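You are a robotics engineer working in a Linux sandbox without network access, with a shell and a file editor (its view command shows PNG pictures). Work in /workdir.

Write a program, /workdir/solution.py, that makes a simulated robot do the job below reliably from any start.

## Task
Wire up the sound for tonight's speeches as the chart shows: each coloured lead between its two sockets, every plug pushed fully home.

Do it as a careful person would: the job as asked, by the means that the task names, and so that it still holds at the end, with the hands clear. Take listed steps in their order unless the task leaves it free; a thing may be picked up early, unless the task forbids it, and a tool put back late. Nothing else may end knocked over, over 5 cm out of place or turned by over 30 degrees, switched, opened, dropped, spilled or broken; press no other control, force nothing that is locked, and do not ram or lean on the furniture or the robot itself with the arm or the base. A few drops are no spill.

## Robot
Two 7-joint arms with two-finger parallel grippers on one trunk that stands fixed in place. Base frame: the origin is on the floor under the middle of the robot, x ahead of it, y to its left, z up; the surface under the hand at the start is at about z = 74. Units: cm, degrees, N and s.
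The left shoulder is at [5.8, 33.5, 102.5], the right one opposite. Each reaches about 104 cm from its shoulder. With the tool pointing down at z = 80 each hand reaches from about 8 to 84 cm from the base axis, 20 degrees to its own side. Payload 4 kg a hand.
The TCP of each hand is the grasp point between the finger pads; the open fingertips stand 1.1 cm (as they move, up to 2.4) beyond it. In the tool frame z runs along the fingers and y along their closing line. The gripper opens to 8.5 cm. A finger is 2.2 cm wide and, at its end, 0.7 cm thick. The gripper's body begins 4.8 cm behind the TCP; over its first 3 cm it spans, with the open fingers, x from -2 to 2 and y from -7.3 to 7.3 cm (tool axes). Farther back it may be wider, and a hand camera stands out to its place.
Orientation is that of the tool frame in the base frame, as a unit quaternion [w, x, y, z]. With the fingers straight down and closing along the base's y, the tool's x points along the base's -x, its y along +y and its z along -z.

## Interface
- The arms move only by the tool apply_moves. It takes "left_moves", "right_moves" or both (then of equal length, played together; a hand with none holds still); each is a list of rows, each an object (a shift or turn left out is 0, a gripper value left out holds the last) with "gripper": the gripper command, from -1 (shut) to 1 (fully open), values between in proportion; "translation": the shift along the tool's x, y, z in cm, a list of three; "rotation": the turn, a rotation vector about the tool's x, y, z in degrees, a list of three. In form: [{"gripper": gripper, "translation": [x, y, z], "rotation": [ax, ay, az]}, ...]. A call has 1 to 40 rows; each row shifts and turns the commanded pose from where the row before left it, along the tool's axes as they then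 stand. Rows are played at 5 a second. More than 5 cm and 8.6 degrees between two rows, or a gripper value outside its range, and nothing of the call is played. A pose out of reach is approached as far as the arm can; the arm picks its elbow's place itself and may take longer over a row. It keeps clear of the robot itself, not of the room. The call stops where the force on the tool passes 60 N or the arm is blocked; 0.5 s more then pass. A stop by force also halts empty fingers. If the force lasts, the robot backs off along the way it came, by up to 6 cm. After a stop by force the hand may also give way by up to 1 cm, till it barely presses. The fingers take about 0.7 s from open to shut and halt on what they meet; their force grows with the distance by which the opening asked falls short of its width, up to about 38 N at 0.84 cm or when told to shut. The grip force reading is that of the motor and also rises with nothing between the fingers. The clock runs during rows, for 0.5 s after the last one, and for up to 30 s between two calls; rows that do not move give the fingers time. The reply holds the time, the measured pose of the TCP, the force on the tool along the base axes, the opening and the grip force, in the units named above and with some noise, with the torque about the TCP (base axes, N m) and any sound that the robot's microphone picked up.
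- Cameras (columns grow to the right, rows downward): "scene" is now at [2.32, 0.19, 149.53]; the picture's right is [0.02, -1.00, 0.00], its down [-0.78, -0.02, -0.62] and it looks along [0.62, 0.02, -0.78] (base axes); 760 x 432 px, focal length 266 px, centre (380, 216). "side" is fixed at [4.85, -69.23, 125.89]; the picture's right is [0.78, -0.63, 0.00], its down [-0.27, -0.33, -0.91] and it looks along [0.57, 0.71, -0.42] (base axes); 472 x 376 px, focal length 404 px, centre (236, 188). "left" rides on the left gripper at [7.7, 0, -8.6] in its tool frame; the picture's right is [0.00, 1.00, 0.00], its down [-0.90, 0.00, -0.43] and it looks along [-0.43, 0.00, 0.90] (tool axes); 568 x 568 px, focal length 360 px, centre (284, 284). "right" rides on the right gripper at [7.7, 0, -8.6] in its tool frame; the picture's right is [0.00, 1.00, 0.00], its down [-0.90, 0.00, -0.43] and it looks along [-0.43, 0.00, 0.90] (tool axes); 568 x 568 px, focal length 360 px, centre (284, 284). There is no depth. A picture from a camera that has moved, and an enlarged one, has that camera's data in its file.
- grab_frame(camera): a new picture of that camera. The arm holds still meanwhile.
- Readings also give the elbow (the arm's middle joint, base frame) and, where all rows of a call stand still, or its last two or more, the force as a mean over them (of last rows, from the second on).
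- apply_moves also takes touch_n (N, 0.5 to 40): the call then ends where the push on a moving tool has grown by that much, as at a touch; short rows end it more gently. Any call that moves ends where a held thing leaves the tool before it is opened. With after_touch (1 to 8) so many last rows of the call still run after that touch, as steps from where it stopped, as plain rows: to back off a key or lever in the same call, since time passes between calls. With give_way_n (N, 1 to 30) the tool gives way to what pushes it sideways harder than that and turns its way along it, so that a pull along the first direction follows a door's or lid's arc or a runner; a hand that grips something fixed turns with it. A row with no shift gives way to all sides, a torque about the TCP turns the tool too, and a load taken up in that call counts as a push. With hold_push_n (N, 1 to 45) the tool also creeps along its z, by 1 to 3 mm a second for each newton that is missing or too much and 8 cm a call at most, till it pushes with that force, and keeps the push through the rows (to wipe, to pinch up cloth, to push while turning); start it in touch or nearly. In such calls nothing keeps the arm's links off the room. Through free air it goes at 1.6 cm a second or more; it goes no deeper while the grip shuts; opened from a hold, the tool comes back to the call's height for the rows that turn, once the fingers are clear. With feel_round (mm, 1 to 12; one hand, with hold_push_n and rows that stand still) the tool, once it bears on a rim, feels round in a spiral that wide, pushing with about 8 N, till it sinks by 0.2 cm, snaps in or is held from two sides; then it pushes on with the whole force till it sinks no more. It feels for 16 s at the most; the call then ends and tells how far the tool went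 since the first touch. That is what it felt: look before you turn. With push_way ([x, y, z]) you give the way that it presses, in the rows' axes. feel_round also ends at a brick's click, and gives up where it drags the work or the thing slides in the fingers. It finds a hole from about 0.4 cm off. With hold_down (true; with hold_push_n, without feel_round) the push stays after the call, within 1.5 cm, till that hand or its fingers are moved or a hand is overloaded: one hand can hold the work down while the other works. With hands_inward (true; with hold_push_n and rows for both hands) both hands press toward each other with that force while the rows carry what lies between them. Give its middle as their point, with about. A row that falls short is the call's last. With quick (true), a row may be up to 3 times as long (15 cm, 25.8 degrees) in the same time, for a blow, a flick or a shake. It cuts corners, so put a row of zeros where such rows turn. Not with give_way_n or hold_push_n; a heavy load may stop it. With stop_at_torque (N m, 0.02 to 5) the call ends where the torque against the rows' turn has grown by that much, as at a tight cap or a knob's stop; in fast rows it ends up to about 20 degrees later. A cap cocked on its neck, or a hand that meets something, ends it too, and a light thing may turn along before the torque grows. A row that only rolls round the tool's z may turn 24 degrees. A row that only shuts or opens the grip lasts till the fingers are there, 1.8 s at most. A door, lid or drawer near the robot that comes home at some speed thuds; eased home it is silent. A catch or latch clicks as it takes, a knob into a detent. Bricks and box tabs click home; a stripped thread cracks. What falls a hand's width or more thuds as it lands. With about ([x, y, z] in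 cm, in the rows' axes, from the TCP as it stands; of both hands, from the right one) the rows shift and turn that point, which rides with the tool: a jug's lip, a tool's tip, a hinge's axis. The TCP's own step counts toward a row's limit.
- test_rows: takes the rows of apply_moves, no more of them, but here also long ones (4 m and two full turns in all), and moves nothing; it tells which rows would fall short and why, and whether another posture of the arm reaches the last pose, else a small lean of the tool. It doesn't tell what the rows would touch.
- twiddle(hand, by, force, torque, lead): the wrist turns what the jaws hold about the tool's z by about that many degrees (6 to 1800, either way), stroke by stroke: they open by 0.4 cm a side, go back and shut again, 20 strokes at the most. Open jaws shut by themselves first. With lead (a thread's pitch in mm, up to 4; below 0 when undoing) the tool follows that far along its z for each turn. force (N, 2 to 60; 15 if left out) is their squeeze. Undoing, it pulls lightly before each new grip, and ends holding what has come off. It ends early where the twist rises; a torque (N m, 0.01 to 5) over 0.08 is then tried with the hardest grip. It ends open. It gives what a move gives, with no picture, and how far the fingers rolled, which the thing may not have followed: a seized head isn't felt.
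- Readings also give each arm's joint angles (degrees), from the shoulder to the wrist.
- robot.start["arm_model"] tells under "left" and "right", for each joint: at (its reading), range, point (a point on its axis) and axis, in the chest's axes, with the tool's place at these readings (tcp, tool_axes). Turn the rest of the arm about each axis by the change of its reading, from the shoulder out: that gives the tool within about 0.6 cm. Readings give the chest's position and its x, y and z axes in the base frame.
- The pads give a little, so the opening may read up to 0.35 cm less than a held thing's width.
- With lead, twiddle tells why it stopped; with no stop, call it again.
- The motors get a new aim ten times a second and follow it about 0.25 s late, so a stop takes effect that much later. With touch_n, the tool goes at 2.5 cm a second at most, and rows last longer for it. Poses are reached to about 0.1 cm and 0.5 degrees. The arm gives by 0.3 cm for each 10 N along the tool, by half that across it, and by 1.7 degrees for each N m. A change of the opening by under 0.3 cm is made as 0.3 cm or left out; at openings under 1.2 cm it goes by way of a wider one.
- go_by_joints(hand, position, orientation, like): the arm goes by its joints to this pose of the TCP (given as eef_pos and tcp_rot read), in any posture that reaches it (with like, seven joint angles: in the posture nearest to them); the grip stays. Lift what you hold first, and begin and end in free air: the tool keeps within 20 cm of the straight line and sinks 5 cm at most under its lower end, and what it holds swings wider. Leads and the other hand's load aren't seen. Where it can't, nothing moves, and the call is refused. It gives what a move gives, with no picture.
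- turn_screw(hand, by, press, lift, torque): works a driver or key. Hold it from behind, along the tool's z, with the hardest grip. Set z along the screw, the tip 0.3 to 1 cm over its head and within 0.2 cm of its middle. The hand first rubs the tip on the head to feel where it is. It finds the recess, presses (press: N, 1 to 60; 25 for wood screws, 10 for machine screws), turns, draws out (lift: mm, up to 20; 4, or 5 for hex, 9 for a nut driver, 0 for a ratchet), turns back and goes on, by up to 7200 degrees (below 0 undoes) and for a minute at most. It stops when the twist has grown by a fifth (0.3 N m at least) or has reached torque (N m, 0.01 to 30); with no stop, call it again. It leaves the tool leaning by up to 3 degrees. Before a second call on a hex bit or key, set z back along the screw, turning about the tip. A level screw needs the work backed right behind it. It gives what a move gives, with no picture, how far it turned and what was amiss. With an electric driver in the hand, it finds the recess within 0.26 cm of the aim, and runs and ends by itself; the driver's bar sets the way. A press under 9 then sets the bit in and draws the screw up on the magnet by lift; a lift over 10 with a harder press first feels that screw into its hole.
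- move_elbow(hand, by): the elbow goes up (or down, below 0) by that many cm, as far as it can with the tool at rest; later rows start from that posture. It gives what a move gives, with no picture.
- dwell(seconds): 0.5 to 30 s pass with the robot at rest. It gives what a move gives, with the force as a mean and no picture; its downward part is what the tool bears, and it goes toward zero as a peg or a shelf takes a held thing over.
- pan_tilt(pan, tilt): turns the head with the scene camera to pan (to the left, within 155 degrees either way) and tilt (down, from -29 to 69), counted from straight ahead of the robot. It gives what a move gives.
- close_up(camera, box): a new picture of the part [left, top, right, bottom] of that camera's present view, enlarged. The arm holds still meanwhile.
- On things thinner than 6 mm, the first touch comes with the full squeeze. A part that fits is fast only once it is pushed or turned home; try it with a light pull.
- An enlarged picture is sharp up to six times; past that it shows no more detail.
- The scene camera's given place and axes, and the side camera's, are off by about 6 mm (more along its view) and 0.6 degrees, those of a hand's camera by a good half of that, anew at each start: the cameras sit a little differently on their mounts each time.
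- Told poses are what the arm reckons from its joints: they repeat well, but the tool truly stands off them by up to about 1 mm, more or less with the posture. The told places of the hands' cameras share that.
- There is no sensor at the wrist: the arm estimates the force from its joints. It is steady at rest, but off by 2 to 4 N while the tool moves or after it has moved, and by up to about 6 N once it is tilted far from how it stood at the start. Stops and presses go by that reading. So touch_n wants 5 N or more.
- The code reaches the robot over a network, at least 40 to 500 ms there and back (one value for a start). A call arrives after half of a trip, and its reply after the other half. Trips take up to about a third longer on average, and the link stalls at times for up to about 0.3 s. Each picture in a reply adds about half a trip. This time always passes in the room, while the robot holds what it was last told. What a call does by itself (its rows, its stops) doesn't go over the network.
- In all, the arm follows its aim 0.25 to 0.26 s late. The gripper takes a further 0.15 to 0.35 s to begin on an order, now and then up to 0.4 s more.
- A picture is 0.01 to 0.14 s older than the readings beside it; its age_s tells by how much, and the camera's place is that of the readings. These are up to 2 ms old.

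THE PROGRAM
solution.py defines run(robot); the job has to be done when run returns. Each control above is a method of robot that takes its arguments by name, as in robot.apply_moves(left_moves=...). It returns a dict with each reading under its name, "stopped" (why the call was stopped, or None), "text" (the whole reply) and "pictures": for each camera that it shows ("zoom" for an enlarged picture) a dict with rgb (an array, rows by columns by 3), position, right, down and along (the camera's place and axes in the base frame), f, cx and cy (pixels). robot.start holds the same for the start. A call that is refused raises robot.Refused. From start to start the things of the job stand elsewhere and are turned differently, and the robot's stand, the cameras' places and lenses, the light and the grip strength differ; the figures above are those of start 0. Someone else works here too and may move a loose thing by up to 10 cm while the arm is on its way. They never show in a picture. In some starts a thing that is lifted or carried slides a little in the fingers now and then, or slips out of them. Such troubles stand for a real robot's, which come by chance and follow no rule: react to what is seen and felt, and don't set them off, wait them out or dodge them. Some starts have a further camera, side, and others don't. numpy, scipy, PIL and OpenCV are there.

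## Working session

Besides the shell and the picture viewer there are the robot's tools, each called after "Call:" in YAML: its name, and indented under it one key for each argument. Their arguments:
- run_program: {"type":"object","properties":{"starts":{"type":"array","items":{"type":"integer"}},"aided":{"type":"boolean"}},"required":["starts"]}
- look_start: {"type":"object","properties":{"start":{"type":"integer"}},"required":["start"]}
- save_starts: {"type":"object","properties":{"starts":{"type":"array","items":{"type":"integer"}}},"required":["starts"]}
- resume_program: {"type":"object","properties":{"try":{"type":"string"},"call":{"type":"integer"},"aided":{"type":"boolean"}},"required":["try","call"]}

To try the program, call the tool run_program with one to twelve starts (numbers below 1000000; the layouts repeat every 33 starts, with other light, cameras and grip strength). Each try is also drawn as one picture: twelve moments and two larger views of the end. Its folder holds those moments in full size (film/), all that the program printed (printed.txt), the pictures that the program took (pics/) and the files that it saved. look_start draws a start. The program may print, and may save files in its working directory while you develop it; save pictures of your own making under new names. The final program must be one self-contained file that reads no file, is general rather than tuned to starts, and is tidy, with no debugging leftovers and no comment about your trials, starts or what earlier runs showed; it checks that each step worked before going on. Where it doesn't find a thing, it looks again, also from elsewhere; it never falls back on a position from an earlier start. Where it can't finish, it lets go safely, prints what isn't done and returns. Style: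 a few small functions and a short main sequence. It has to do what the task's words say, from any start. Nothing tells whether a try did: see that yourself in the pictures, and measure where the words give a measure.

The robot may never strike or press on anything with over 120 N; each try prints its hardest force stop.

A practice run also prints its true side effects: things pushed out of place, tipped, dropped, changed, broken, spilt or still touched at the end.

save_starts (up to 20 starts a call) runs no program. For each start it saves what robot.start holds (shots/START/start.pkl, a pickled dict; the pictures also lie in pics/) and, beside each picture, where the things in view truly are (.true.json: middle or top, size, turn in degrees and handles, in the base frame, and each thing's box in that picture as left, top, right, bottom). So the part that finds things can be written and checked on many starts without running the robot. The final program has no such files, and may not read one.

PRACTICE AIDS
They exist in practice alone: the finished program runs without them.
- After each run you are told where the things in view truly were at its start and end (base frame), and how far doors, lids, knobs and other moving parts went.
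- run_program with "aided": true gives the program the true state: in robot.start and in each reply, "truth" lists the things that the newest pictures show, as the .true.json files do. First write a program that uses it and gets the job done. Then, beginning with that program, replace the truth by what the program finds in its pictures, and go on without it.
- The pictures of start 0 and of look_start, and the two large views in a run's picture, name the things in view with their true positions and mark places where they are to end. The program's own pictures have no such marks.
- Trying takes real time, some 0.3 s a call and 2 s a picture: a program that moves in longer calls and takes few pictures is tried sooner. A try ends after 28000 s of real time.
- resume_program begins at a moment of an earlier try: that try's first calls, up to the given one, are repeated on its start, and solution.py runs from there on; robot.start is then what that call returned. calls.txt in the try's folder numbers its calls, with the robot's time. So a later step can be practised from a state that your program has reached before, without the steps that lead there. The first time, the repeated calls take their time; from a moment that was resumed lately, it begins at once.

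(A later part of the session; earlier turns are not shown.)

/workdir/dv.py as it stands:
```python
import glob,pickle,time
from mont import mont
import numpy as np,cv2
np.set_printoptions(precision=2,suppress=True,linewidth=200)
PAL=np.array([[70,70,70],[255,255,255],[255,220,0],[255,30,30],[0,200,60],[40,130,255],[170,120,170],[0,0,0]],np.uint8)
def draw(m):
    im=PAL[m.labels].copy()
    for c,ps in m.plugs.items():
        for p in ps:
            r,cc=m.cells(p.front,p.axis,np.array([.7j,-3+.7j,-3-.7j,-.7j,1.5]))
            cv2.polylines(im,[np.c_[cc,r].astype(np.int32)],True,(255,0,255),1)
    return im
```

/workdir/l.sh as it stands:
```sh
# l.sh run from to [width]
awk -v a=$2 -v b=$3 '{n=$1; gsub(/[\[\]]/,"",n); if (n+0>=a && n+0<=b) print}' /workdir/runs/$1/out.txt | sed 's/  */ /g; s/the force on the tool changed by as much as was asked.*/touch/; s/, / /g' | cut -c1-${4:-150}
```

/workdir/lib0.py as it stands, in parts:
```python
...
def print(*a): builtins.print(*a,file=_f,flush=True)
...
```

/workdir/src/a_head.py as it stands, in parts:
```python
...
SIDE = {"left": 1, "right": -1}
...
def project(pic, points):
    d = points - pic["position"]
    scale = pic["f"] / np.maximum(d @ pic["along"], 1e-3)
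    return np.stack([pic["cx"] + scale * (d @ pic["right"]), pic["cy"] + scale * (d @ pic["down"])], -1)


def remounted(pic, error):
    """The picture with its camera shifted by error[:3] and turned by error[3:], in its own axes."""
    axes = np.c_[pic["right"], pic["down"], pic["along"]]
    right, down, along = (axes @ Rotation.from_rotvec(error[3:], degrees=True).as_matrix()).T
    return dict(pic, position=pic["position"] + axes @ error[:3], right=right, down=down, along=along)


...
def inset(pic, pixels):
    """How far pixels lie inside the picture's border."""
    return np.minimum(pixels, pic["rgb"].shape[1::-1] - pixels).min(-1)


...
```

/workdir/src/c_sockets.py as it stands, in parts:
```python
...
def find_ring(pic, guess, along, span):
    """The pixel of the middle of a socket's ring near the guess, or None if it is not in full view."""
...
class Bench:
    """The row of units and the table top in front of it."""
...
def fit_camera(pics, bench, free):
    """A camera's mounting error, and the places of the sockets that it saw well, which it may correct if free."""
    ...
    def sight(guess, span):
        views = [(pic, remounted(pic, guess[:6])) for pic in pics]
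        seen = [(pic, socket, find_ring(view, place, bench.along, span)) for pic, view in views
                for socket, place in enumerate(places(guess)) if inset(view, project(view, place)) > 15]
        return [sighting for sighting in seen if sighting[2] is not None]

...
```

View /workdir/v/a.png

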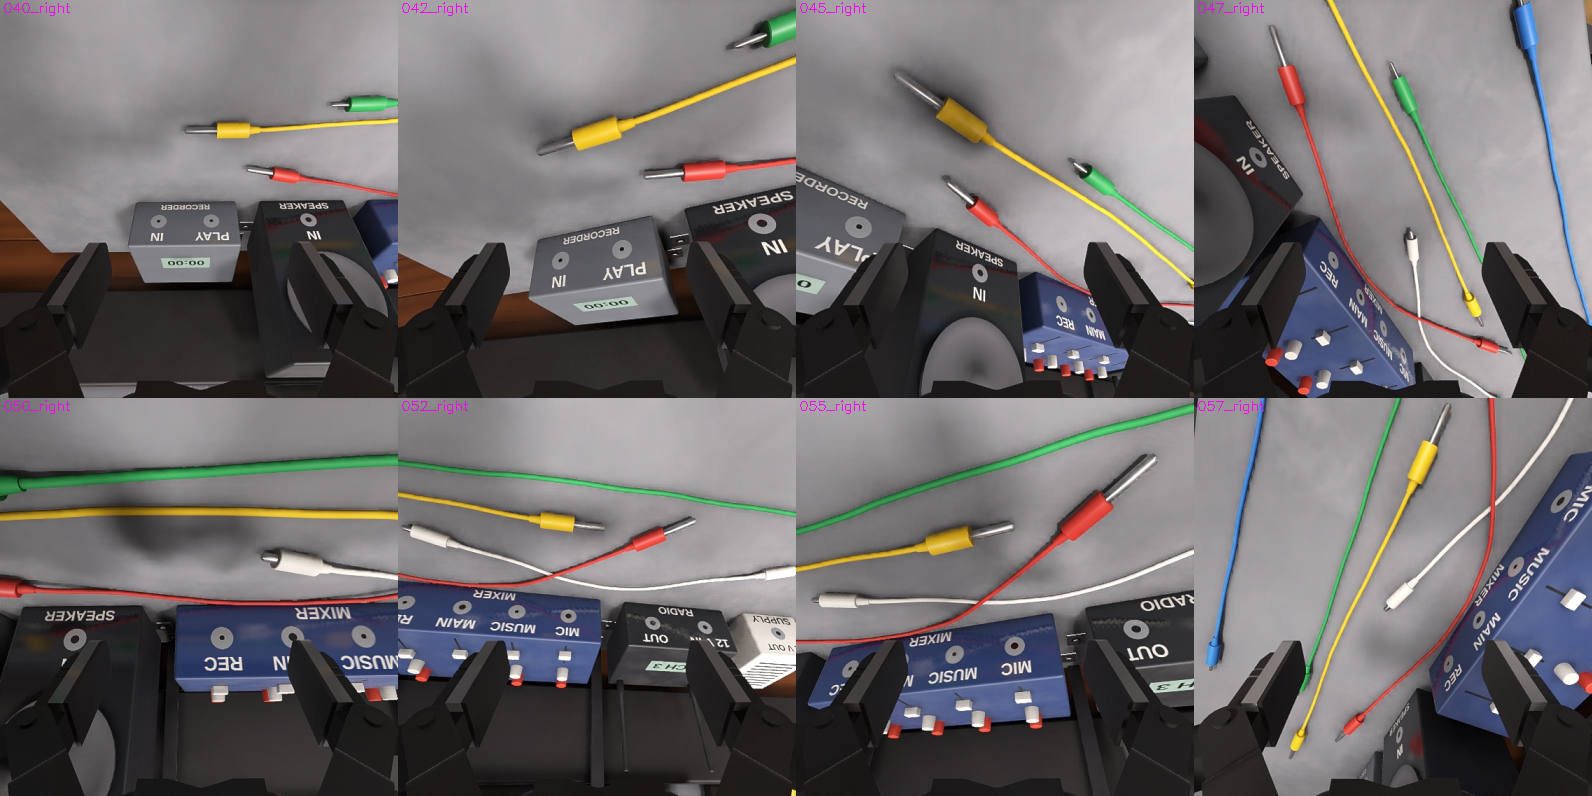

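```bash
cd /workdir && cat > t15.py <<'E'
# socket fits offline
from t10 import *
import json,re
def note(*a): pass
Y0=np.array([40.5,30,23,12.5,6.5,0.5,-5.5,-18,-29.8,-36.2])
def load(f):
    j=json.load(open(f)); pic={k:np.array(v) for k,v in j.items()}; pic['rgb']=cv2.imread(f[:-4]+'png')[...,::-1]; return pic
def data(d):
    if '34' in d[-2:]: S=np.c_[np.full(10,64.5),Y0-15,np.full(10,77.2)]
    else:
        L=pickle.load(open(d+'/log.pkl','rb')); s=[e for e in L if e['tag']=='bearings'][0]['bench']['sockets']
        S=np.c_[np.full(10,round((s[:,0].mean()+.5)/5)*5-.5),Y0+round((s[:,1]-Y0).mean()/5)*5,np.full(10,77.2)]
    for n in SIDE:
        fs=sorted(glob.glob(f'{d}/pics/*_{n}.json'),key=lambda f:int(f.split('/')[-1].split('_')[0]))[1:9]
        pics=[load(f) for f in fs]; b=Bench(S,None)
        err,pl=fit_camera(pics,b,True)
        seen=[(i,s,find_ring(v,S[s],b.along,0.8)) for i,v in enumerate(remounted(p,err) for p in pics) for s in range(10) if inset(v,project(v,S[s]))>15]
        for p in pics: p.pop('rgb')
        yield d,n,S,pics,err,pl,[s for s in seen if s[2] is not None]
def one(d): return list(data(d))
if __name__=='__main__':
    from multiprocessing import Pool
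    with Pool(2) as P: R=sum(P.map(one,sorted(glob.glob('runs/01[589]*'))),[])
    pickle.dump(R,open('v/sight.pkl','wb'))
    for d,n,S,pics,err,pl,seen in R:
        if '34' in d[-2:] or d[-2:]=='40':
            print(d,n,err)
            for i in range(8): print('  ',i,pics[i]['age_s'],*[f"{s}:{project(remounted(pics[i],err),pl.get(s,S[s]))-px}" for j,s,px in seen if j==i])
E
python3 t15.py; sh l.sh 019_start34 31 48 140
```

```text
    fit [-0.1  0.2 -0.3 -0.   0.3 -0.4] 34 {0: 2, 1: 6, 2: 6, 3: 6, 4: 6, 5: 4, 6: 2, 7: 1} 0.05 [[ 59.5  59.5  59.5  59.5  59.5  59.6  59.6  59.6  59.6  59.6]
 [ 45.5  35.   28.   17.5  11.5   5.5  -0.5 -13.  -24.8 -31.2]
 [ 77.2  77.2  77.2  77.3  77.3  77.3  77.3  77.3  77.3  77.3]]
    fit [-0.3  0.1  0.7  0.3  0.2  0. ] 30 {7: 6, 8: 4, 9: 3, 5: 5, 6: 6, 4: 3, 2: 1, 3: 1} 0.05 [[ 59.6  59.6  59.6  59.6  59.6  59.6  59.5  59.5  59.5  59.5]
 [ 45.5  35.   28.1  17.5  11.5   5.5  -0.5 -13.  -24.8 -31.2]
 [ 77.2  77.2  77.2  77.2  77.2  77.2  77.2  77.2  77.2  77.2]]
    fit [-0.1  0.2  0.   0.2  0.  -0.6] 34 {0: 4, 1: 5, 2: 4, 3: 4, 4: 4, 5: 2, 6: 2, 7: 1} 0.07 [[ 69.5  69.5  69.5  69.5  69.5  69.6  69.6  69.6  69.6  69.6]
 [ 35.6  25.1  18.1   7.6   1.6  -4.4 -10.5 -23.  -34.8 -41.2]
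 [ 77.2  77.2  77.2  77.2  77.2  77.2  77.2  77.2  77.3  77.3]]
    fit [ 0.4  0.2 -0.6 -0.1  0.2 -0. ] 31 {7: 6, 8: 6, 9: 2, 6: 5, 4: 3, 5: 5, 1: 1, 2: 1, 3: 2} 0.06 [[ 69.5  69.5  69.5  69.5  69.5  69.5  69.5  69.5  69.5  69.5]
 [ 35.5  24.9  18.    7.4   1.4  -4.5 -10.6 -23.  -34.8 -41.2]
 [ 77.2  77.2  77.2  77.2  77.2  77.2  77.2  77.2  77.3  77.3]]
    fit [-0.2 -0.1 -0.  -0.3 -0.   0. ] 37 {0: 2, 1: 6, 2: 7, 3: 7, 4: 5, 5: 4, 6: 3, 7: 1} 0.05 [[ 69.6  69.6  69.6  69.6  69.6  69.6  69.6  69.6  69.6  69.5]
 [ 40.5  30.   23.   12.5   6.4   0.4  -5.6 -18.2 -29.8 -36.2]
 [ 77.2  77.2  77.2  77.2  77.2  77.2  77.2  77.2  77.2  77.2]]
    fit [ 0.1 -0.4  0.5 -0.1  0.3 -0.2] 32 {7: 6, 8: 4, 9: 3, 6: 6, 4: 3, 5: 5, 2: 1, 3: 2} 0.04 [[ 69.5  69.5  69.5  69.5  69.5  69.5  69.6  69.6  69.6  69.6]
 [ 40.5  30.   22.9  12.5   6.5   0.5  -5.5 -18.  -29.9 -36.3]
 [ 77.3  77.3  77.3  77.3  77.3  77.3  77.2  77.2  77.2  77.2]]
    fit [ 0.1  0.4 -0.  -0.1 -0.1  0.1] 32 {0: 2, 1: 6, 2: 7, 3: 6, 4: 5, 5: 4, 6: 1, 7: 1} 0.06 [[ 64.5  64.5  64.5  64.6  64.6  64.6  64.6  64.6  64.6  64.6]
 [ 40.5  30.   23.   12.5   6.5   0.5  -5.5 -18.  -29.8 -36.2]
 [ 77.2  77.3  77.3  77.3  77.3  77.3  77.3  77.3  77.3  77.3]]
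    fit [-0.1  0.2  0.1  0.1  0.1  0.2] 30 {7: 6, 8: 5, 9: 2, 6: 5, 4: 3, 5: 4, 2: 1, 3: 1} 0.06 [[ 64.7  64.7  64.7  64.7  64.7  64.7  64.7  64.7  64.7  64.7]
 [ 40.5  30.   23.4  12.8   6.7   0.6  -5.4 -17.9 -29.7 -36.2]
 [ 77.4  77.4  77.4  77.4  77.4  77.4  77.4  77.4  77.4  77.4]]
    fit [-0.2 -0.2 -0.2  0.1 -0.   0.1] 35 {0: 2, 1: 6, 2: 7, 3: 6, 4: 6, 5: 4, 6: 3, 7: 1} 0.03 [[ 59.5  59.5  59.5  59.5  59.5  59.5  59.5  59.5  59.5  59.5]
 [ 40.5  30.   23.   12.5   6.5   0.5  -5.5 -18.  -29.8 -36.2]
 [ 77.2  77.2  77.2  77.2  77.2  77.2  77.2  77.2  77.1  77.1]]
    fit [-0.2  0.2 -0.7  0.  -0.2  0.4] 29 {7: 6, 8: 6, 9: 3, 6: 6, 5: 3, 2: 1, 3: 1, 4: 2} 0.05 [[ 59.6  59.6  59.6  59.6  59.5  59.5  59.5  59.5  59.5  59.5]
 [ 40.5  30.   23.   12.5   6.5   0.5  -5.5 -18.  -29.8 -36.2]
 [ 77.2  77.2  77.2  77.2  77.2  77.2  77.2  77.2  77.2  77.2]]
    fit [-0.2  0.  -0.6 -0.  -0.4  0.2] 36 {0: 2, 1: 6, 2: 7, 3: 7, 4: 6, 5: 5, 6: 2, 7: 1} 0.04 [[ 64.5  64.5  64.5  64.5  64.5  64.5  64.5  64.5  64.5  64.5]
 [ 45.5  35.   28.   17.5  11.5   5.5  -0.5 -13.  -24.8 -31.2]
 [ 77.1  77.1  77.1  77.1  77.1  77.1  77.1  77.1  77.1  77.1]]
    fit [ 0.   0.3  0.4  0.2 -0.   0.1] 31 {7: 6, 8: 6, 9: 4, 5: 4, 6: 6, 4: 3, 2: 1, 3: 1} 0.05 [[ 64.5  64.5  64.5  64.5  64.5  64.5  64.5  64.5  64.5  64.5]
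 [ 45.5  35.   28.   17.5  11.5   5.5  -0.5 -13.  -24.8 -31.2]
 [ 77.2  77.2  77.2  77.2  77.2  77.2  77.2  77.2  77.2  77.2]]
    fit [0.2 0.1 0.8 0.4 0.  0.2] 33 {0: 7, 1: 6, 2: 7, 3: 5, 4: 4, 5: 1, 6: 1} 0.05 [[ 64.5  64.5  64.5  64.5  64.5  64.5  64.5  64.5  64.5  64.5]
 [ 25.4  14.9   7.9  -2.6  -8.5 -14.5 -20.5 -33.  -44.8 -51.2]
 [ 77.1  77.1  77.1  77.1  77.1  77.2  77.2  77.2  77.3  77.3]]
    fit [-0.1  0.   0.  -0.2 -0.1  0.5] 33 {8: 1, 9: 1, 5: 3, 7: 1, 0: 1, 1: 1, 2: 2, 3: 3, 4: 3, 6: 2} 0.07 [[ 64.5  64.5  64.6  64.6  64.6  64.6  64.6  64.7  64.7  64.7]
 [ 25.6  15.    8.   -2.5  -8.6 -14.6 -20.7 -33.1 -44.9 -51.4]
 [ 77.4  77.4  77.4  77.4  77.3  77.3  77.3  77.3  77.2  77.2]]
    fit [-0.1  0.  -0.1 -0.1  0.1  0.4] 30 {0: 5, 1: 7, 2: 7, 3: 6, 4: 2, 5: 2, 6: 1} 0.05 [[ 59.5  59.5  59.5  59.5  59.5  59.5  59.5  59.4  59.4  59.4]
 [ 30.5  20.   13.    2.5  -3.5  -9.5 -15.5 -28.  -39.8 -46.2]
 [ 77.3  77.3  77.3  77.3  77.3  77.3  77.3  77.3  77.3  77.3]]
    fit [ 0.   0.3 -0.4  0.1 -0.3 -0.2] 31 {7: 7, 8: 2, 9: 2, 5: 6, 6: 6, 4: 4, 1: 1, 2: 1, 3: 1} 0.06 [[ 59.5  59.5  59.5  59.5  59.5  59.5  59.5  59.5  59.5  59.5]
 [ 30.5  20.   12.9   2.4  -3.6  -9.5 -15.5 -28.  -39.8 -46.2]
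 [ 77.1  77.1  77.1  77.1  77.1  77.1  77.1  77.2  77.2  77.2]]
    fit [ 0.2  0.   0.2 -0.1 -0.4  0.2] 38 {0: 2, 1: 6, 2: 7, 3: 7, 4: 6, 5: 5, 6: 2, 7: 1} 0.1 [[ 69.5  69.5  69.5  69.5  69.5  69.5  69.5  69.5  69.5  69.5]
 [ 40.6  30.1  23.   12.5   6.5   0.5  -5.4 -18.  -29.8 -36.2]
 [ 77.   77.   77.   77.   77.   77.   77.   77.   77.   77. ]]
    fit [ 0.5  0.3 -0.2 -0.1 -0.4  0.2] 30 {7: 6, 8: 5, 9: 2, 6: 5, 5: 4, 2: 1, 3: 2, 4: 2} 0.06 [[ 69.6  69.5  69.5  69.5  69.5  69.5  69.5  69.4  69.4  69.4]
 [ 40.5  30.   23.   12.5   6.5   0.5  -5.5 -18.  -29.8 -36.2]
 [ 77.   77.1  77.1  77.1  77.1  77.1  77.1  77.1  77.1  77.2]]
    fit [-0.1 -0.2  0.6 -0.1 -0.   0.4] 35 {0: 3, 1: 4, 2: 5, 3: 4, 4: 3, 5: 3, 6: 3, 7: 1} 0.08 [[ 64.5  64.5  64.4  64.4  64.3  64.3  64.3  64.2  64.2  64.1]
 [ 45.5  35.   28.   17.5  11.5   5.5  -0.4 -12.8 -24.8 -31.2]
 [ 77.   77.   77.1  77.1  77.1  77.1  77.1  77.2  77.2  77.2]]
    fit [-0.1 -0.1  0.3 -0.2 -0.4 -0.1] 30 {7: 5, 8: 5, 9: 4, 6: 5, 4: 3, 5: 4, 3: 1} 0.08 [[ 64.4  64.4  64.4  64.4  64.4  64.4  64.4  64.4  64.4  64.3]
 [ 45.5  35.   28.   17.4  11.4   5.5  -0.5 -13.  -24.8 -31.1]
 [ 77.1  77.1  77.1  77.1  77.1  77.1  77.1  77.1  77.1  77.1]]
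    fit [-0.1  0.3 -0.4 -0.4  0.   0. ] 31 {0: 4, 1: 7, 2: 7, 3: 6, 4: 4, 5: 2, 6: 1} 0.05 [[ 69.4  69.4  69.4  69.4  69.4  69.4  69.4  69.4  69.4  69.4]
 [ 30.4  19.9  13.    2.5  -3.5  -9.5 -15.5 -28.  -39.8 -46.2]
 [ 77.1  77.1  77.1  77.1  77.1  77.1  77.1  77.1  77.1  77.1]]
    fit [ 0.4 -0.2  0.4 -0.3  0.1 -0.1] 32 {7: 6, 8: 3, 9: 1, 6: 6, 4: 4, 5: 5, 1: 1, 2: 1, 3: 2} 0.06 [[ 69.6  69.6  69.6  69.5  69.5  69.5  69.5  69.4  69.4  69.4]
 [ 30.5  19.9  12.9   2.4  -3.6  -9.6 -15.6 -28.2 -40.  -46.4]
 [ 77.3  77.3  77.3  77.3  77.3  77.3  77.3  77.2  77.2  77.2]]
    fit [-0.4 -0.1  0.4  0.3 -0.1 -0.1] 31 {0: 3, 1: 7, 2: 7, 3: 6, 4: 4, 5: 3, 6: 1} 0.05 [[ 59.5  59.5  59.5  59.5  59.5  59.5  59.5  59.5  59.5  59.5]
 [ 30.5  20.   13.    2.5  -3.5  -9.5 -15.5 -28.  -39.8 -46.2]
 [ 77.2  77.2  77.2  77.2  77.2  77.2  77.2  77.2  77.2  77.2]]
    fit [ 0.1  0.2  0.4 -0.1  0.   0.5] 31 {7: 6, 8: 3, 9: 2, 6: 6, 4: 4, 5: 4, 1: 1, 2: 1, 3: 2} 0.04 [[ 59.7  59.6  59.6  59.6  59.5  59.5  59.5  59.5  59.4  59.4]
 [ 30.5  19.9  12.9   2.4  -3.6  -9.6 -15.6 -28.1 -39.9 -46.3]
 [ 77.3  77.3  77.3  77.3  77.3  77.3  77.3  77.3  77.3  77.3]]
    fit [ 0.   0.4 -0.  -0.1  0.1  0.1] 35 {0: 2, 1: 6, 2: 7, 3: 6, 4: 6, 5: 5, 6: 2, 7: 1} 0.06 [[ 64.5  64.5  64.5  64.6  64.6  64.6  64.6  64.6  64.6  64.6]
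 [ 40.5  30.   23.   12.5   6.5   0.5  -5.5 -18.  -29.8 -36.2]
 [ 77.3  77.3  77.3  77.3  77.3  77.3  77.3  77.3  77.3  77.2]]
    fit [-0.   0.3  0.1  0.2 -0.   0.2] 31 {7: 6, 8: 5, 9: 2, 6: 5, 4: 3, 5: 4, 2: 1, 3: 1} 0.07 [[ 64.6  64.6  64.7  64.7  64.7  64.7  64.7  64.7  64.7  64.7]
 [ 40.5  30.   23.4  12.8   6.7   0.7  -5.4 -17.9 -29.7 -36.1]
 [ 77.4  77.4  77.4  77.4  77.4  77.4  77.4  77.4  77.4  77.4]]
    fit [ 0.2  0.  -0.2 -0.4  0.1 -0.7] 31 {0: 2, 1: 6, 2: 6, 3: 5, 4: 5, 5: 3, 6: 1, 7: 1} 0.05 [[ 69.4  69.4  69.4  69.5  69.5  69.5  69.5  69.5  69.6  69.6]
 [ 35.6  25.1  18.1   7.6   1.6  -4.4 -10.5 -23.  -34.8 -41.2]
 [ 77.2  77.2  77.2  77.2  77.2  77.3  77.3  77.3  77.3  77.3]]
    fit [ 0.2 -0.2  0.3 -0.2 -0.3 -0.4] 34 {7: 6, 8: 5, 9: 3, 5: 5, 6: 5, 3: 3, 4: 3, 1: 1, 2: 1} 0.05 [[ 69.2  69.3  69.3  69.3  69.4  69.4  69.4  69.5  69.5  69.5]
 [ 35.5  24.9  18.    7.5   1.5  -4.5 -10.5 -23.  -34.8 -41.2]
 [ 77.1  77.1  77.1  77.1  77.1  77.1  77.1  77.1  77.1  77.1]]
    fit [ 0.   0.1  0.4 -0.3 -0.2 -0.2] 32 {0: 4, 1: 5, 2: 7, 3: 4, 4: 3, 5: 1, 6: 1} 0.16 [[ 59.5  59.5  59.6  59.6  59.6  59.6  59.6  59.7  59.7  59.7]
 [ 25.6  15.1   8.1  -2.4  -8.4 -14.4 -20.5 -33.  -44.8 -51.2]
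 [ 77.4  77.4  77.4  77.4  77.4  77.4  77.4  77.4  77.4  77.5]]
    fit [-0.2  0.3 -0.3 -0.1  0.1 -0. ] 34 {7: 6, 8: 3, 9: 2, 4: 6, 5: 5, 6: 5, 3: 4, 0: 1, 2: 2} 0.04 [[ 59.5  59.5  59.5  59.5  59.5  59.5  59.5  59.5  59.5  59.5]
 [ 25.5  15.    8.   -2.5  -8.5 -14.5 -20.5 -33.  -44.8 -51.2]
 [ 77.3  77.3  77.3  77.3  77.3  77.3  77.3  77.3  77.3  77.2]]
    fit [-0.  -0.1 -0.1 -0.3  0.2 -0.3] 35 {0: 2, 1: 6, 2: 7, 3: 6, 4: 6, 5: 4, 6: 3, 7: 1} 0.04 [[ 69.5  69.5  69.5  69.5  69.5  69.5  69.5  69.5  69.4  69.4]
 [ 45.5  35.   28.   17.5  11.5   5.5  -0.5 -13.  -24.8 -31.2]
 [ 77.2  77.2  77.2  77.2  77.2  77.2  77.2  77.1  77.1  77.1]]
    fit [-0.1  0.2  0.7 -0.3  0.  -0.3] 31 {7: 6, 8: 6, 9: 4, 5: 4, 6: 6, 4: 3, 2: 1, 3: 1} 0.04 [[ 69.4  69.4  69.4  69.5  69.5  69.5  69.5  69.5  69.5  69.5]
 [ 45.5  35.   28.   17.5  11.5   5.5  -0.5 -13.  -24.8 -31.2]
 [ 77.2  77.2  77.2  77.2  77.2  77.2  77.2  77.2  77.2  77.2]]
    fit [ 0.2  0.1  0.1 -0.1  0.  -0.2] 31 {0: 2, 1: 5, 2: 6, 3: 6, 4: 4, 5: 5, 6: 1} 0.05 [[ 69.4  69.4  69.4  69.5  69.5  69.5  69.5  69.5  69.6  69.6]
 [ 40.6  30.1  23.1  12.7   6.7   0.7  -5.3 -18.  -29.8 -36.2]
 [ 77.   77.   77.   77.   77.   77.   77.   77.   77.   77. ]]
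    fit [-0.3  0.2 -0.5 -0.1 -0.3 -0.3] 31 {7: 7, 8: 5, 9: 2, 5: 6, 6: 5, 1: 1, 2: 1, 3: 2, 4: 1} 0.03 [[ 69.4  69.5  69.5  69.5  69.5  69.5  69.5  69.5  69.5  69.5]
 [ 40.5  30.   23.   12.5   6.5   0.5  -5.5 -18.  -29.8 -36.2]
 [ 77.2  77.2  77.2  77.2  77.2  77.2  77.2  77.2  77.2  77.2]]
    fit [ 0.2 -0.2  0.3 -0.1  0.2 -0. ] 34 {0: 2, 1: 6, 2: 7, 3: 6, 4: 5, 5: 4, 6: 2, 7: 1} 0.09 [[ 64.4  64.4  64.4  64.4  64.4  64.4  64.4  64.4  64.4  64.4]
 [ 40.4  29.9  23.   12.4   6.4   0.5  -5.5 -18.  -29.8 -36.2]
 [ 77.2  77.2  77.2  77.2  77.2  77.2  77.2  77.2  77.2  77.1]]
    fit [ 0.   0.  -0.3  0.   0.4 -0. ] 32 {7: 7, 8: 5, 9: 3, 6: 6, 4: 3, 5: 5, 2: 1, 3: 2} 0.04 [[ 64.6  64.6  64.6  64.5  64.5  64.5  64.5  64.5  64.5  64.5]
 [ 40.5  30.   23.   12.5   6.5   0.5  -5.5 -18.  -29.8 -36.2]
 [ 77.2  77.2  77.2  77.2  77.2  77.2  77.2  77.2  77.2  77.2]]
    fit [ 0.   0.2 -0.  -0.1 -0.2 -0.1] 35 {0: 2, 1: 5, 2: 6, 4: 6, 3: 5, 5: 4, 6: 3, 7: 1} 0.06 [[ 64.7  64.6  64.6  64.6  64.6  64.5  64.5  64.5  64.5  64.4]
 [ 40.4  29.9  22.9  12.4   6.4   0.3  -5.7 -18.2 -29.8 -36.2]
 [ 77.2  77.2  77.2  77.2  77.2  77.3  77.3  77.3  77.3  77.3]]
    fit [ 0.1  0.2  0.5 -0.1 -0.2 -0. ] 30 {7: 6, 8: 4, 9: 3, 5: 6, 6: 5, 4: 3, 2: 1, 3: 2} 0.04 [[ 64.6  64.6  64.5  64.5  64.5  64.5  64.5  64.5  64.5  64.5]
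 [ 40.5  30.   23.   12.5   6.5   0.5  -5.5 -18.  -29.8 -36.2]
 [ 77.2  77.2  77.2  77.2  77.2  77.2  77.2  77.2  77.3  77.3]]
    fit [-0.2 -0.2 -0.8  0.3 -0.  -0.4] 37 {0: 2, 1: 5, 2: 6, 3: 6, 4: 5, 5: 4, 6: 3, 7: 1} 0.06 [[ 64.5  64.5  64.5  64.5  64.6  64.6  64.6  64.6  64.7  64.7]
 [ 40.5  30.   23.   12.5   6.5   0.5  -5.6 -18.1 -29.8 -36.2]
 [ 77.1  77.1  77.1  77.1  77.1  77.1  77.1  77.2  77.2  77.2]]
    fit [-0.6 -0.1  0.2 -0.3  0.2  0.5] 32 {7: 6, 8: 3, 9: 2, 5: 4, 6: 3, 2: 1, 3: 2, 4: 2} 0.06 [[ 64.5  64.5  64.4  64.4  64.4  64.3  64.3  64.3  64.2  64.2]
 [ 40.5  30.   22.6  12.2   6.2   0.2  -5.8 -18.3 -30.1 -36.4]
 [ 77.4  77.4  77.4  77.4  77.4  77.4  77.3  77.3  77.3  77.3]]
    fit [-0.1  0.  -0.1 -0.3 -0.4 -0.2] 31 {0: 7, 1: 7, 2: 7, 3: 6, 4: 2, 5: 1, 6: 1} 0.04 [[ 64.5  64.5  64.5  64.5  64.5  64.5  64.5  64.5  64.5  64.5]
 [ 25.6  15.1   8.1  -2.4  -8.5 -14.4 -20.4 -33.  -44.8 -51.2]
 [ 77.2  77.2  77.2  77.2  77.2  77.2  77.2  77.2  77.2  77.2]]
    fit [ 0.2  0.1 -0.6  0.2 -0.3  0.2] 31 {7: 6, 8: 3, 9: 2, 6: 5, 4: 5, 5: 3, 0: 1, 1: 1, 2: 2, 3: 3} 0.04 [[ 64.6  64.5  64.5  64.5  64.5  64.5  64.5  64.5  64.5  64.4]
 [ 25.5  15.    8.   -2.5  -8.5 -14.4 -20.4 -33.  -44.8 -51.1]
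 [ 77.2  77.2  77.2  77.2  77.2  77.2  77.2  77.2  77.2  77.2]]
    fit [ 0.1  0.2  0.  -0.   0.3 -0. ] 33 {0: 4, 1: 6, 2: 7, 3: 6, 4: 4, 5: 3, 6: 1} 0.05 [[ 69.6  69.5  69.5  69.5  69.5  69.4  69.4  69.4  69.3  69.3]
 [ 30.5  20.   13.    2.5  -3.5  -9.5 -15.5 -28.  -39.8 -46.2]
 [ 77.2  77.2  77.2  77.2  77.2  77.3  77.3  77.3  77.3  77.3]]
    fit [ 0.1  0.1 -0.4 -0.1 -0.1 -0.4] 31 {7: 7, 8: 3, 9: 2, 5: 5, 6: 6, 4: 4, 1: 1, 2: 1, 3: 1} 0.05 [[ 69.7  69.7  69.7  69.7  69.7  69.6  69.6  69.6  69.6  69.6]
 [ 30.5  20.1  13.    2.5  -3.6  -9.6 -15.6 -28.1 -39.9 -46.3]
 [ 77.1  77.2  77.2  77.2  77.2  77.2  77.2  77.2  77.3  77.3]]
    fit [-0.3  0.1 -0.3 -0.3 -0.2 -0. ] 34 {0: 2, 1: 5, 2: 6, 3: 5, 4: 3, 5: 3, 6: 2, 7: 1} 0.06 [[ 69.6  69.6  69.6  69.5  69.5  69.5  69.5  69.5  69.5  69.5]
 [ 45.5  35.   28.   17.5  11.5   5.5  -0.5 -13.1 -24.8 -31.2]
 [ 77.1  77.1  77.1  77.1  77.1  77.1  77.   77.   77.   77. ]]
    fit [ 0.2 -0.2 -0.2  0.3 -0.1  0.3] 31 {7: 7, 8: 5, 9: 3, 6: 6, 4: 3, 5: 3, 2: 1, 3: 1} 0.05 [[ 69.4  69.4  69.4  69.5  69.5  69.5  69.5  69.5  69.5  69.5]
 [ 45.5  35.   28.   17.5  11.5   5.5  -0.5 -13.  -24.8 -31.2]
 [ 77.2  77.2  77.2  77.2  77.2  77.2  77.2  77.2  77.2  77.1]]
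    fit [ 0.3 -0.1 -0.3  0.   0.4 -0.3] 36 {0: 2, 1: 7, 2: 8, 3: 6, 4: 6, 5: 4, 6: 2, 7: 1} 0.06 [[ 64.3  64.4  64.4  64.4  64.4  64.5  64.5  64.5  64.6  64.6]
 [ 35.6  25.2  18.2   7.7   1.7  -4.3 -10.3 -22.7 -34.8 -41.2]
 [ 77.2  77.2  77.2  77.2  77.2  77.2  77.2  77.2  77.2  77.2]]
    fit [ 0.2  0.2 -0.6 -0.1  0.3 -0.4] 32 {7: 7, 8: 4, 9: 2, 6: 6, 4: 4, 5: 5, 1: 1, 2: 1, 3: 2} 0.03 [[ 64.6  64.6  64.6  64.6  64.6  64.6  64.5  64.5  64.5  64.5]
 [ 35.5  25.   18.    7.5   1.5  -4.5 -10.5 -23.  -34.8 -41.2]
 [ 77.2  77.2  77.2  77.2  77.2  77.2  77.2  77.2  77.3  77.3]]
runs/019_start34 left [0.2 0.1 0.8 0.4 0.  0.2]
   0 0.094 0:[-0.2 -0.8] 1:[-0.3 -0.8] 2:[-0.5 -0.8]
   1 0.1 0:[-0.1 -0.9] 1:[-0.6 -1. ]
   2 0.124 0:[0.1 0. ] 1:[ 0. -0.] 2:[ 0.  -0.1] 3:[ 0.  -0.1] 4:[-0.  -0.1]
   3 0.114 0:[ 0. -0.] 1:[ 0.  -0.3] 2:[ 0.  -0.5] 3:[ 0.  -0.7] 4:[-0.  -0.6]
   4 0.103 0:[-0.  -0.2] 1:[-0.5 -0.1] 2:[-0.7 -0. ] 3:[-1.   0.1]
   5 0.112 1:[-0.   0.1] 2:[-0.  0.] 3:[-0.   0.1] 4:[0. 0.] 5:[0.  0.5] 6:[-0.3  0.4]
   6 0.11 2:[-0.   0.2] 3:[0.  0.3] 4:[0.  0.4]
   7 0.11 0:[0.2 0.1] 1:[0.2 0.1] 2:[ 0.1 -0. ] 3:[-0. -0.]
runs/019_start34 right [-0.1  0.   0.  -0.2 -0.1  0.5]
   0 0.11 7:[ 0.6 -1.2] 8:[ 1.2 -1.5] 9:[ 1.6 -1.7]
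   1 0.095 7:[-1.5 -3. ] 8:[ 0.3 -3.1] 9:[ 0.9 -3.1]
   2 0.099 5:[0.  0.7] 6:[-1.1  0.1] 7:[ 2.8 -1.4] 8:[ 5.4 -1.6]
   3 0.113 3:[2.1 0.4] 4:[1.7 0. ] 5:[ 1.4 -0.4] 6:[ 0.7 -1.4] 7:[6.3 0.9]
   4 0.122 4:[-4.8  2. ] 5:[-4.4  2. ] 6:[-5.1  2. ] 7:[0.5 0. ]
   5 0.094 0:[-1.7 -2.3] 1:[-0.9 -2.2] 2:[ 0.2 -0. ] 3:[-0.  0.] 4:[-0.  0.] 5:[-0.  -0.1]
   6 0.118 2:[-0.   0.1] 3:[0. 0.] 4:[ 0.3 -0.1] 6:[0.4 0.2]
   7 0.12 3:[-0. -0.] 4:[0. 0.] 5:[ 0.1 -0. ] 6:[-0.1  0.3] 7:[ 0.3 -4.1]
runs/019_start40 left [-0.2 -0.2 -0.8  0.3 -0.  -0.4]
   0 0.113 0:[ 0.  -0.2] 1:[ 0.  -0.1] 2:[-0.  -0.4] 3:[ 0.1 -0.3]
   1 0.107 0:[-0.   0.9] 1:[-0.   0.7] 2:[-0.   0.5]
   2 0.114 1:[0.2 0.5] 2:[0.  0.6] 3:[-0.1  0.6] 4:[-0.3  0.6]
   3 0.114 1:[-1.   0.1] 2:[-0.5 -0.1] 3:[-0.1 -0.2] 4:[ 0. -0.] 5:[0.1 0.1] 6:[ 0.1 -0. ]
   4 0.106 1:[ 2. -0.] 2:[ 1.8 -0. ] 3:[ 1.9 -0. ] 4:[2.1 0. ]
   5 0.095 3:[-0.   0.1] 4:[ 0. -0.] 5:[-0.2  0. ] 6:[-0.3 -0. ] 7:[-0.5 -0.5]
   6 0.12 2:[-0.2  0.4] 3:[0.1 0.4] 4:[0.  0.2] 5:[0. 0.] 6:[ 0.  -0.1]
   7 0.117 1:[0. 0.] 2:[ 0. -0.] 3:[-0.  -0.1] 4:[-0.  0.] 5:[-0.  0.]
runs/019_start40 right [-0.6 -0.1  0.2 -0.3  0.2  0.5]
   0 0.101 7:[ 0.1 -0. ] 8:[0.5 0. ] 9:[1.1 0. ]
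   1 0.096 8:[-0.9 -0.8] 9:[ 0. -1.]
   2 0.109 5:[-0.  0.] 6:[0.1 0. ] 7:[ 0.3 -0. ] 8:[-0.  0.] 9:[ 0.1 -0.2]
   3 0.096 4:[-0.7 -3. ] 5:[-0.5 -3.3] 6:[-0.4 -3.8] 7:[-0.  -5.4] 8:[-0.2 -8.2]
   4 0.125 7:[0.4 0.1] 8:[0.  0.3]
   5 0.117 2:[ 2.7 -1.3] 3:[ 0.9 -0. ] 4:[ 0.9 -0. ] 5:[0.7 0.1] 6:[0.3 0. ] 7:[-0.4 -0. ]
   6 0.108 3:[-0.   0.1] 4:[0.  0.1] 5:[0.1 0. ] 6:[-0. -0.] 7:[-0.  -0.1]
   7 0.108 5:[-0.   1.8] 6:[-0.2  1.3] 7:[-0.1  0. ] 8:[-0. -1.]
 31 t73.0 r 4r [49.68 -46.26 90.2] y-0.0 t25.0 F [2.5 -2.1 -0.5] g 8.51 J -62 27 -51 121 -141 -21 -16 
 33 t75.3 r 3r [53.69 -43.23 84.24] y-20.4 t24.9 F [2.2 -2.8 -0.1] g 8.51 J -13 29 -5 121 -129 -9 -60 
 35 t78.1 r 8r [53.65 -40.24 84.25] y40.0 t20.1 F [1.1 -0.9 -0.3] g 8.51 J -58 51 -63 108 -131 -39 14 
 37 t80.2 r 4r [54.69 -26.88 90.29] y64.8 t-0.1 F [1.3 -1.5 -0.5] g 8.51 J -27 49 -63 88 -135 -72 21 
 39 t84.4 r 10r [54.81 -22.34 81.36] y-0.3 t39.8 F [2.8 -0.5 -0.8] g 8.51 J 55 46 50 134 -148 32 -61 
 41 t87.7 r 6r [49.98 -1.48 90.33] y9.4 t25.1 F [1.9 -0.9 0.7] g 8.51 J 41 28 -3 105 -149 -29 -59 
 43 t89.7 r 4r [53.9 -1.45 84.33] y-15.2 t24.8 F [1.2 -1.0 0.8] g 8.51 J 49 40 8 94 -152 -35 -81 
 45 t93.2 r 7r [54.8 -13.39 90.31] y-65.1 t-0.3 F [0.6 -1.0 -0.4] g 8.51 J 10 38 -21 82 -166 -63 -98 
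 47 t94.7 r 1r touch_n=10 [54.8 -13.4 90.32] y-65.1 t-0.3 F [0.6 -1.2 -0.4] g 8.51 J 10 38 -21 82 -166 -63 -98 
 48 t98.7 r 12r [38.03 -54.89 94.07] y-0.0 t0.1 F [0.5 0.1 -0.8] g 8.51 J -71 26 -51 105 -157 -60 12 
[48] fit [-0.06 0.01 0. -0.17 -0.07 0.54] 33 {8: 1 9: 1 5: 3 7: 1 0: 1 1: 1 2: 2 3: 3 4: 3 6: 2} 0.07 [[ 64.51 64.54 64.56 64.59 64.61 64.63
```

```bash
cd /workdir && cat > t16.py <<'E'
from t10 import *
np.set_printoptions(precision=3)
R=pickle.load(open('v/sight.pkl','rb'))
for noises in ((1.6,.4,.1),(1.6,.4,.25),(1.6,.5),(1.6,1.)):
  E=[];rel=[]
  for d,n,S,pics,err,pl,seen in R:
    def places(g):
        x,z=g[6:10].reshape(2,2)@[np.ones(10),S[:,1]/100]; return S+np.c_[x,g[10:],z]
    I=np.array([s[0] for s in seen]);K=np.array([s[1] for s in seen]);P=np.array([s[2] for s in seen])
    def misses(g):
        at=places(g); return np.vstack([project(remounted(pics[i],g[:6]),at[K[I==i]]) for i in range(8)])-P
    best=np.r_[err,np.zeros(14)]
    for noise in noises: best=least_squares(lambda g:np.r_[misses(g).ravel()/noise,g[:6]/.6,g[6:]/3],best,loss='cauchy').x
    own=SIDE[n]*S[:,1]>-8; E+=list((places(best)-S)[own])
    if len(noises)==2 and noises[1]==1: print(d[5:],n[0],float(pics[0]['age_s']),round(np.percentile(np.linalg.norm(misses(best),axis=1),80),1),end='; ')
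  E=np.array(E); print('\n',noises,E.mean(0),E.std(0),abs(E).max(0))
E
python3 t16.py
```

```text
 (1.6, 0.4, 0.1) [ 0.006 -0.009  0.003] [0.084 0.084 0.084] [0.334 0.351 0.24 ]

 (1.6, 0.4, 0.25) [ 0.007 -0.009  0.003] [0.084 0.084 0.081] [0.331 0.342 0.242]

 (1.6, 0.5) [ 0.004 -0.01   0.003] [0.083 0.083 0.079] [0.321 0.33  0.229]
015_start0 l 0.04 0.3; 015_start0 r 0.034 0.6; 015_start19 l 0.027 0.5; 015_start19 r 0.029 0.4; 015_start20 l 0.053 0.8; 015_start20 r 0.033 0.2; 015_start21 l 0.052 0.3; 015_start21 r 0.054 0.4; 015_start4 l 0.045 0.7; 015_start4 r 0.044 0.3; 015_start9 l 0.027 0.4; 015_start9 r 0.032 0.3; 018_start0 l 0.038 0.3; 018_start0 r 0.039 0.5; 018_start13 l 0.024 0.1; 018_start13 r 0.036 0.2; 018_start14 l 0.044 0.3; 018_start14 r 0.031 0.2; 018_start17 l 0.035 0.2; 018_start17 r 0.028 0.3; 018_start29 l 0.025 0.4; 018_start29 r 0.029 0.2; 018_start32 l 0.092 0.4; 018_start32 r 0.069 0.3; 019_start34 l 0.094 0.5; 019_start34 r 0.11 1.2; 019_start35 l 0.123 0.4; 019_start35 r 0.099 0.4; 019_start36 l 0.044 0.4; 019_start36 r 0.018 0.4; 019_start38 l 0.03 0.4; 019_start38 r 0.025 0.1; 019_start40 l 0.113 0.6; 019_start40 r 0.101 1.1; 019_start43 l 0.048 0.3; 019_start43 r 0.04 0.3; 019_start44 l 0.074 0.9; 019_start44 r 0.088 0.5; 019_start45 l 0.036 0.4; 019_start45 r 0.031 0.6; 019_start48 l 0.104 0.3; 019_start48 r 0.102 0.6; 019_start49 l 0.034 0.4; 019_start49 r 0.049 0.4; 019_start51 l 0.027 0.5; 019_start51 r 0.022 0.3; 019_start55 l 0.109 0.6; 019_start55 r 0.097 0.2; 
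 (1.6, 1.0) [ 0.004 -0.008 -0.002] [0.081 0.079 0.074] [0.297 0.303 0.221]
```

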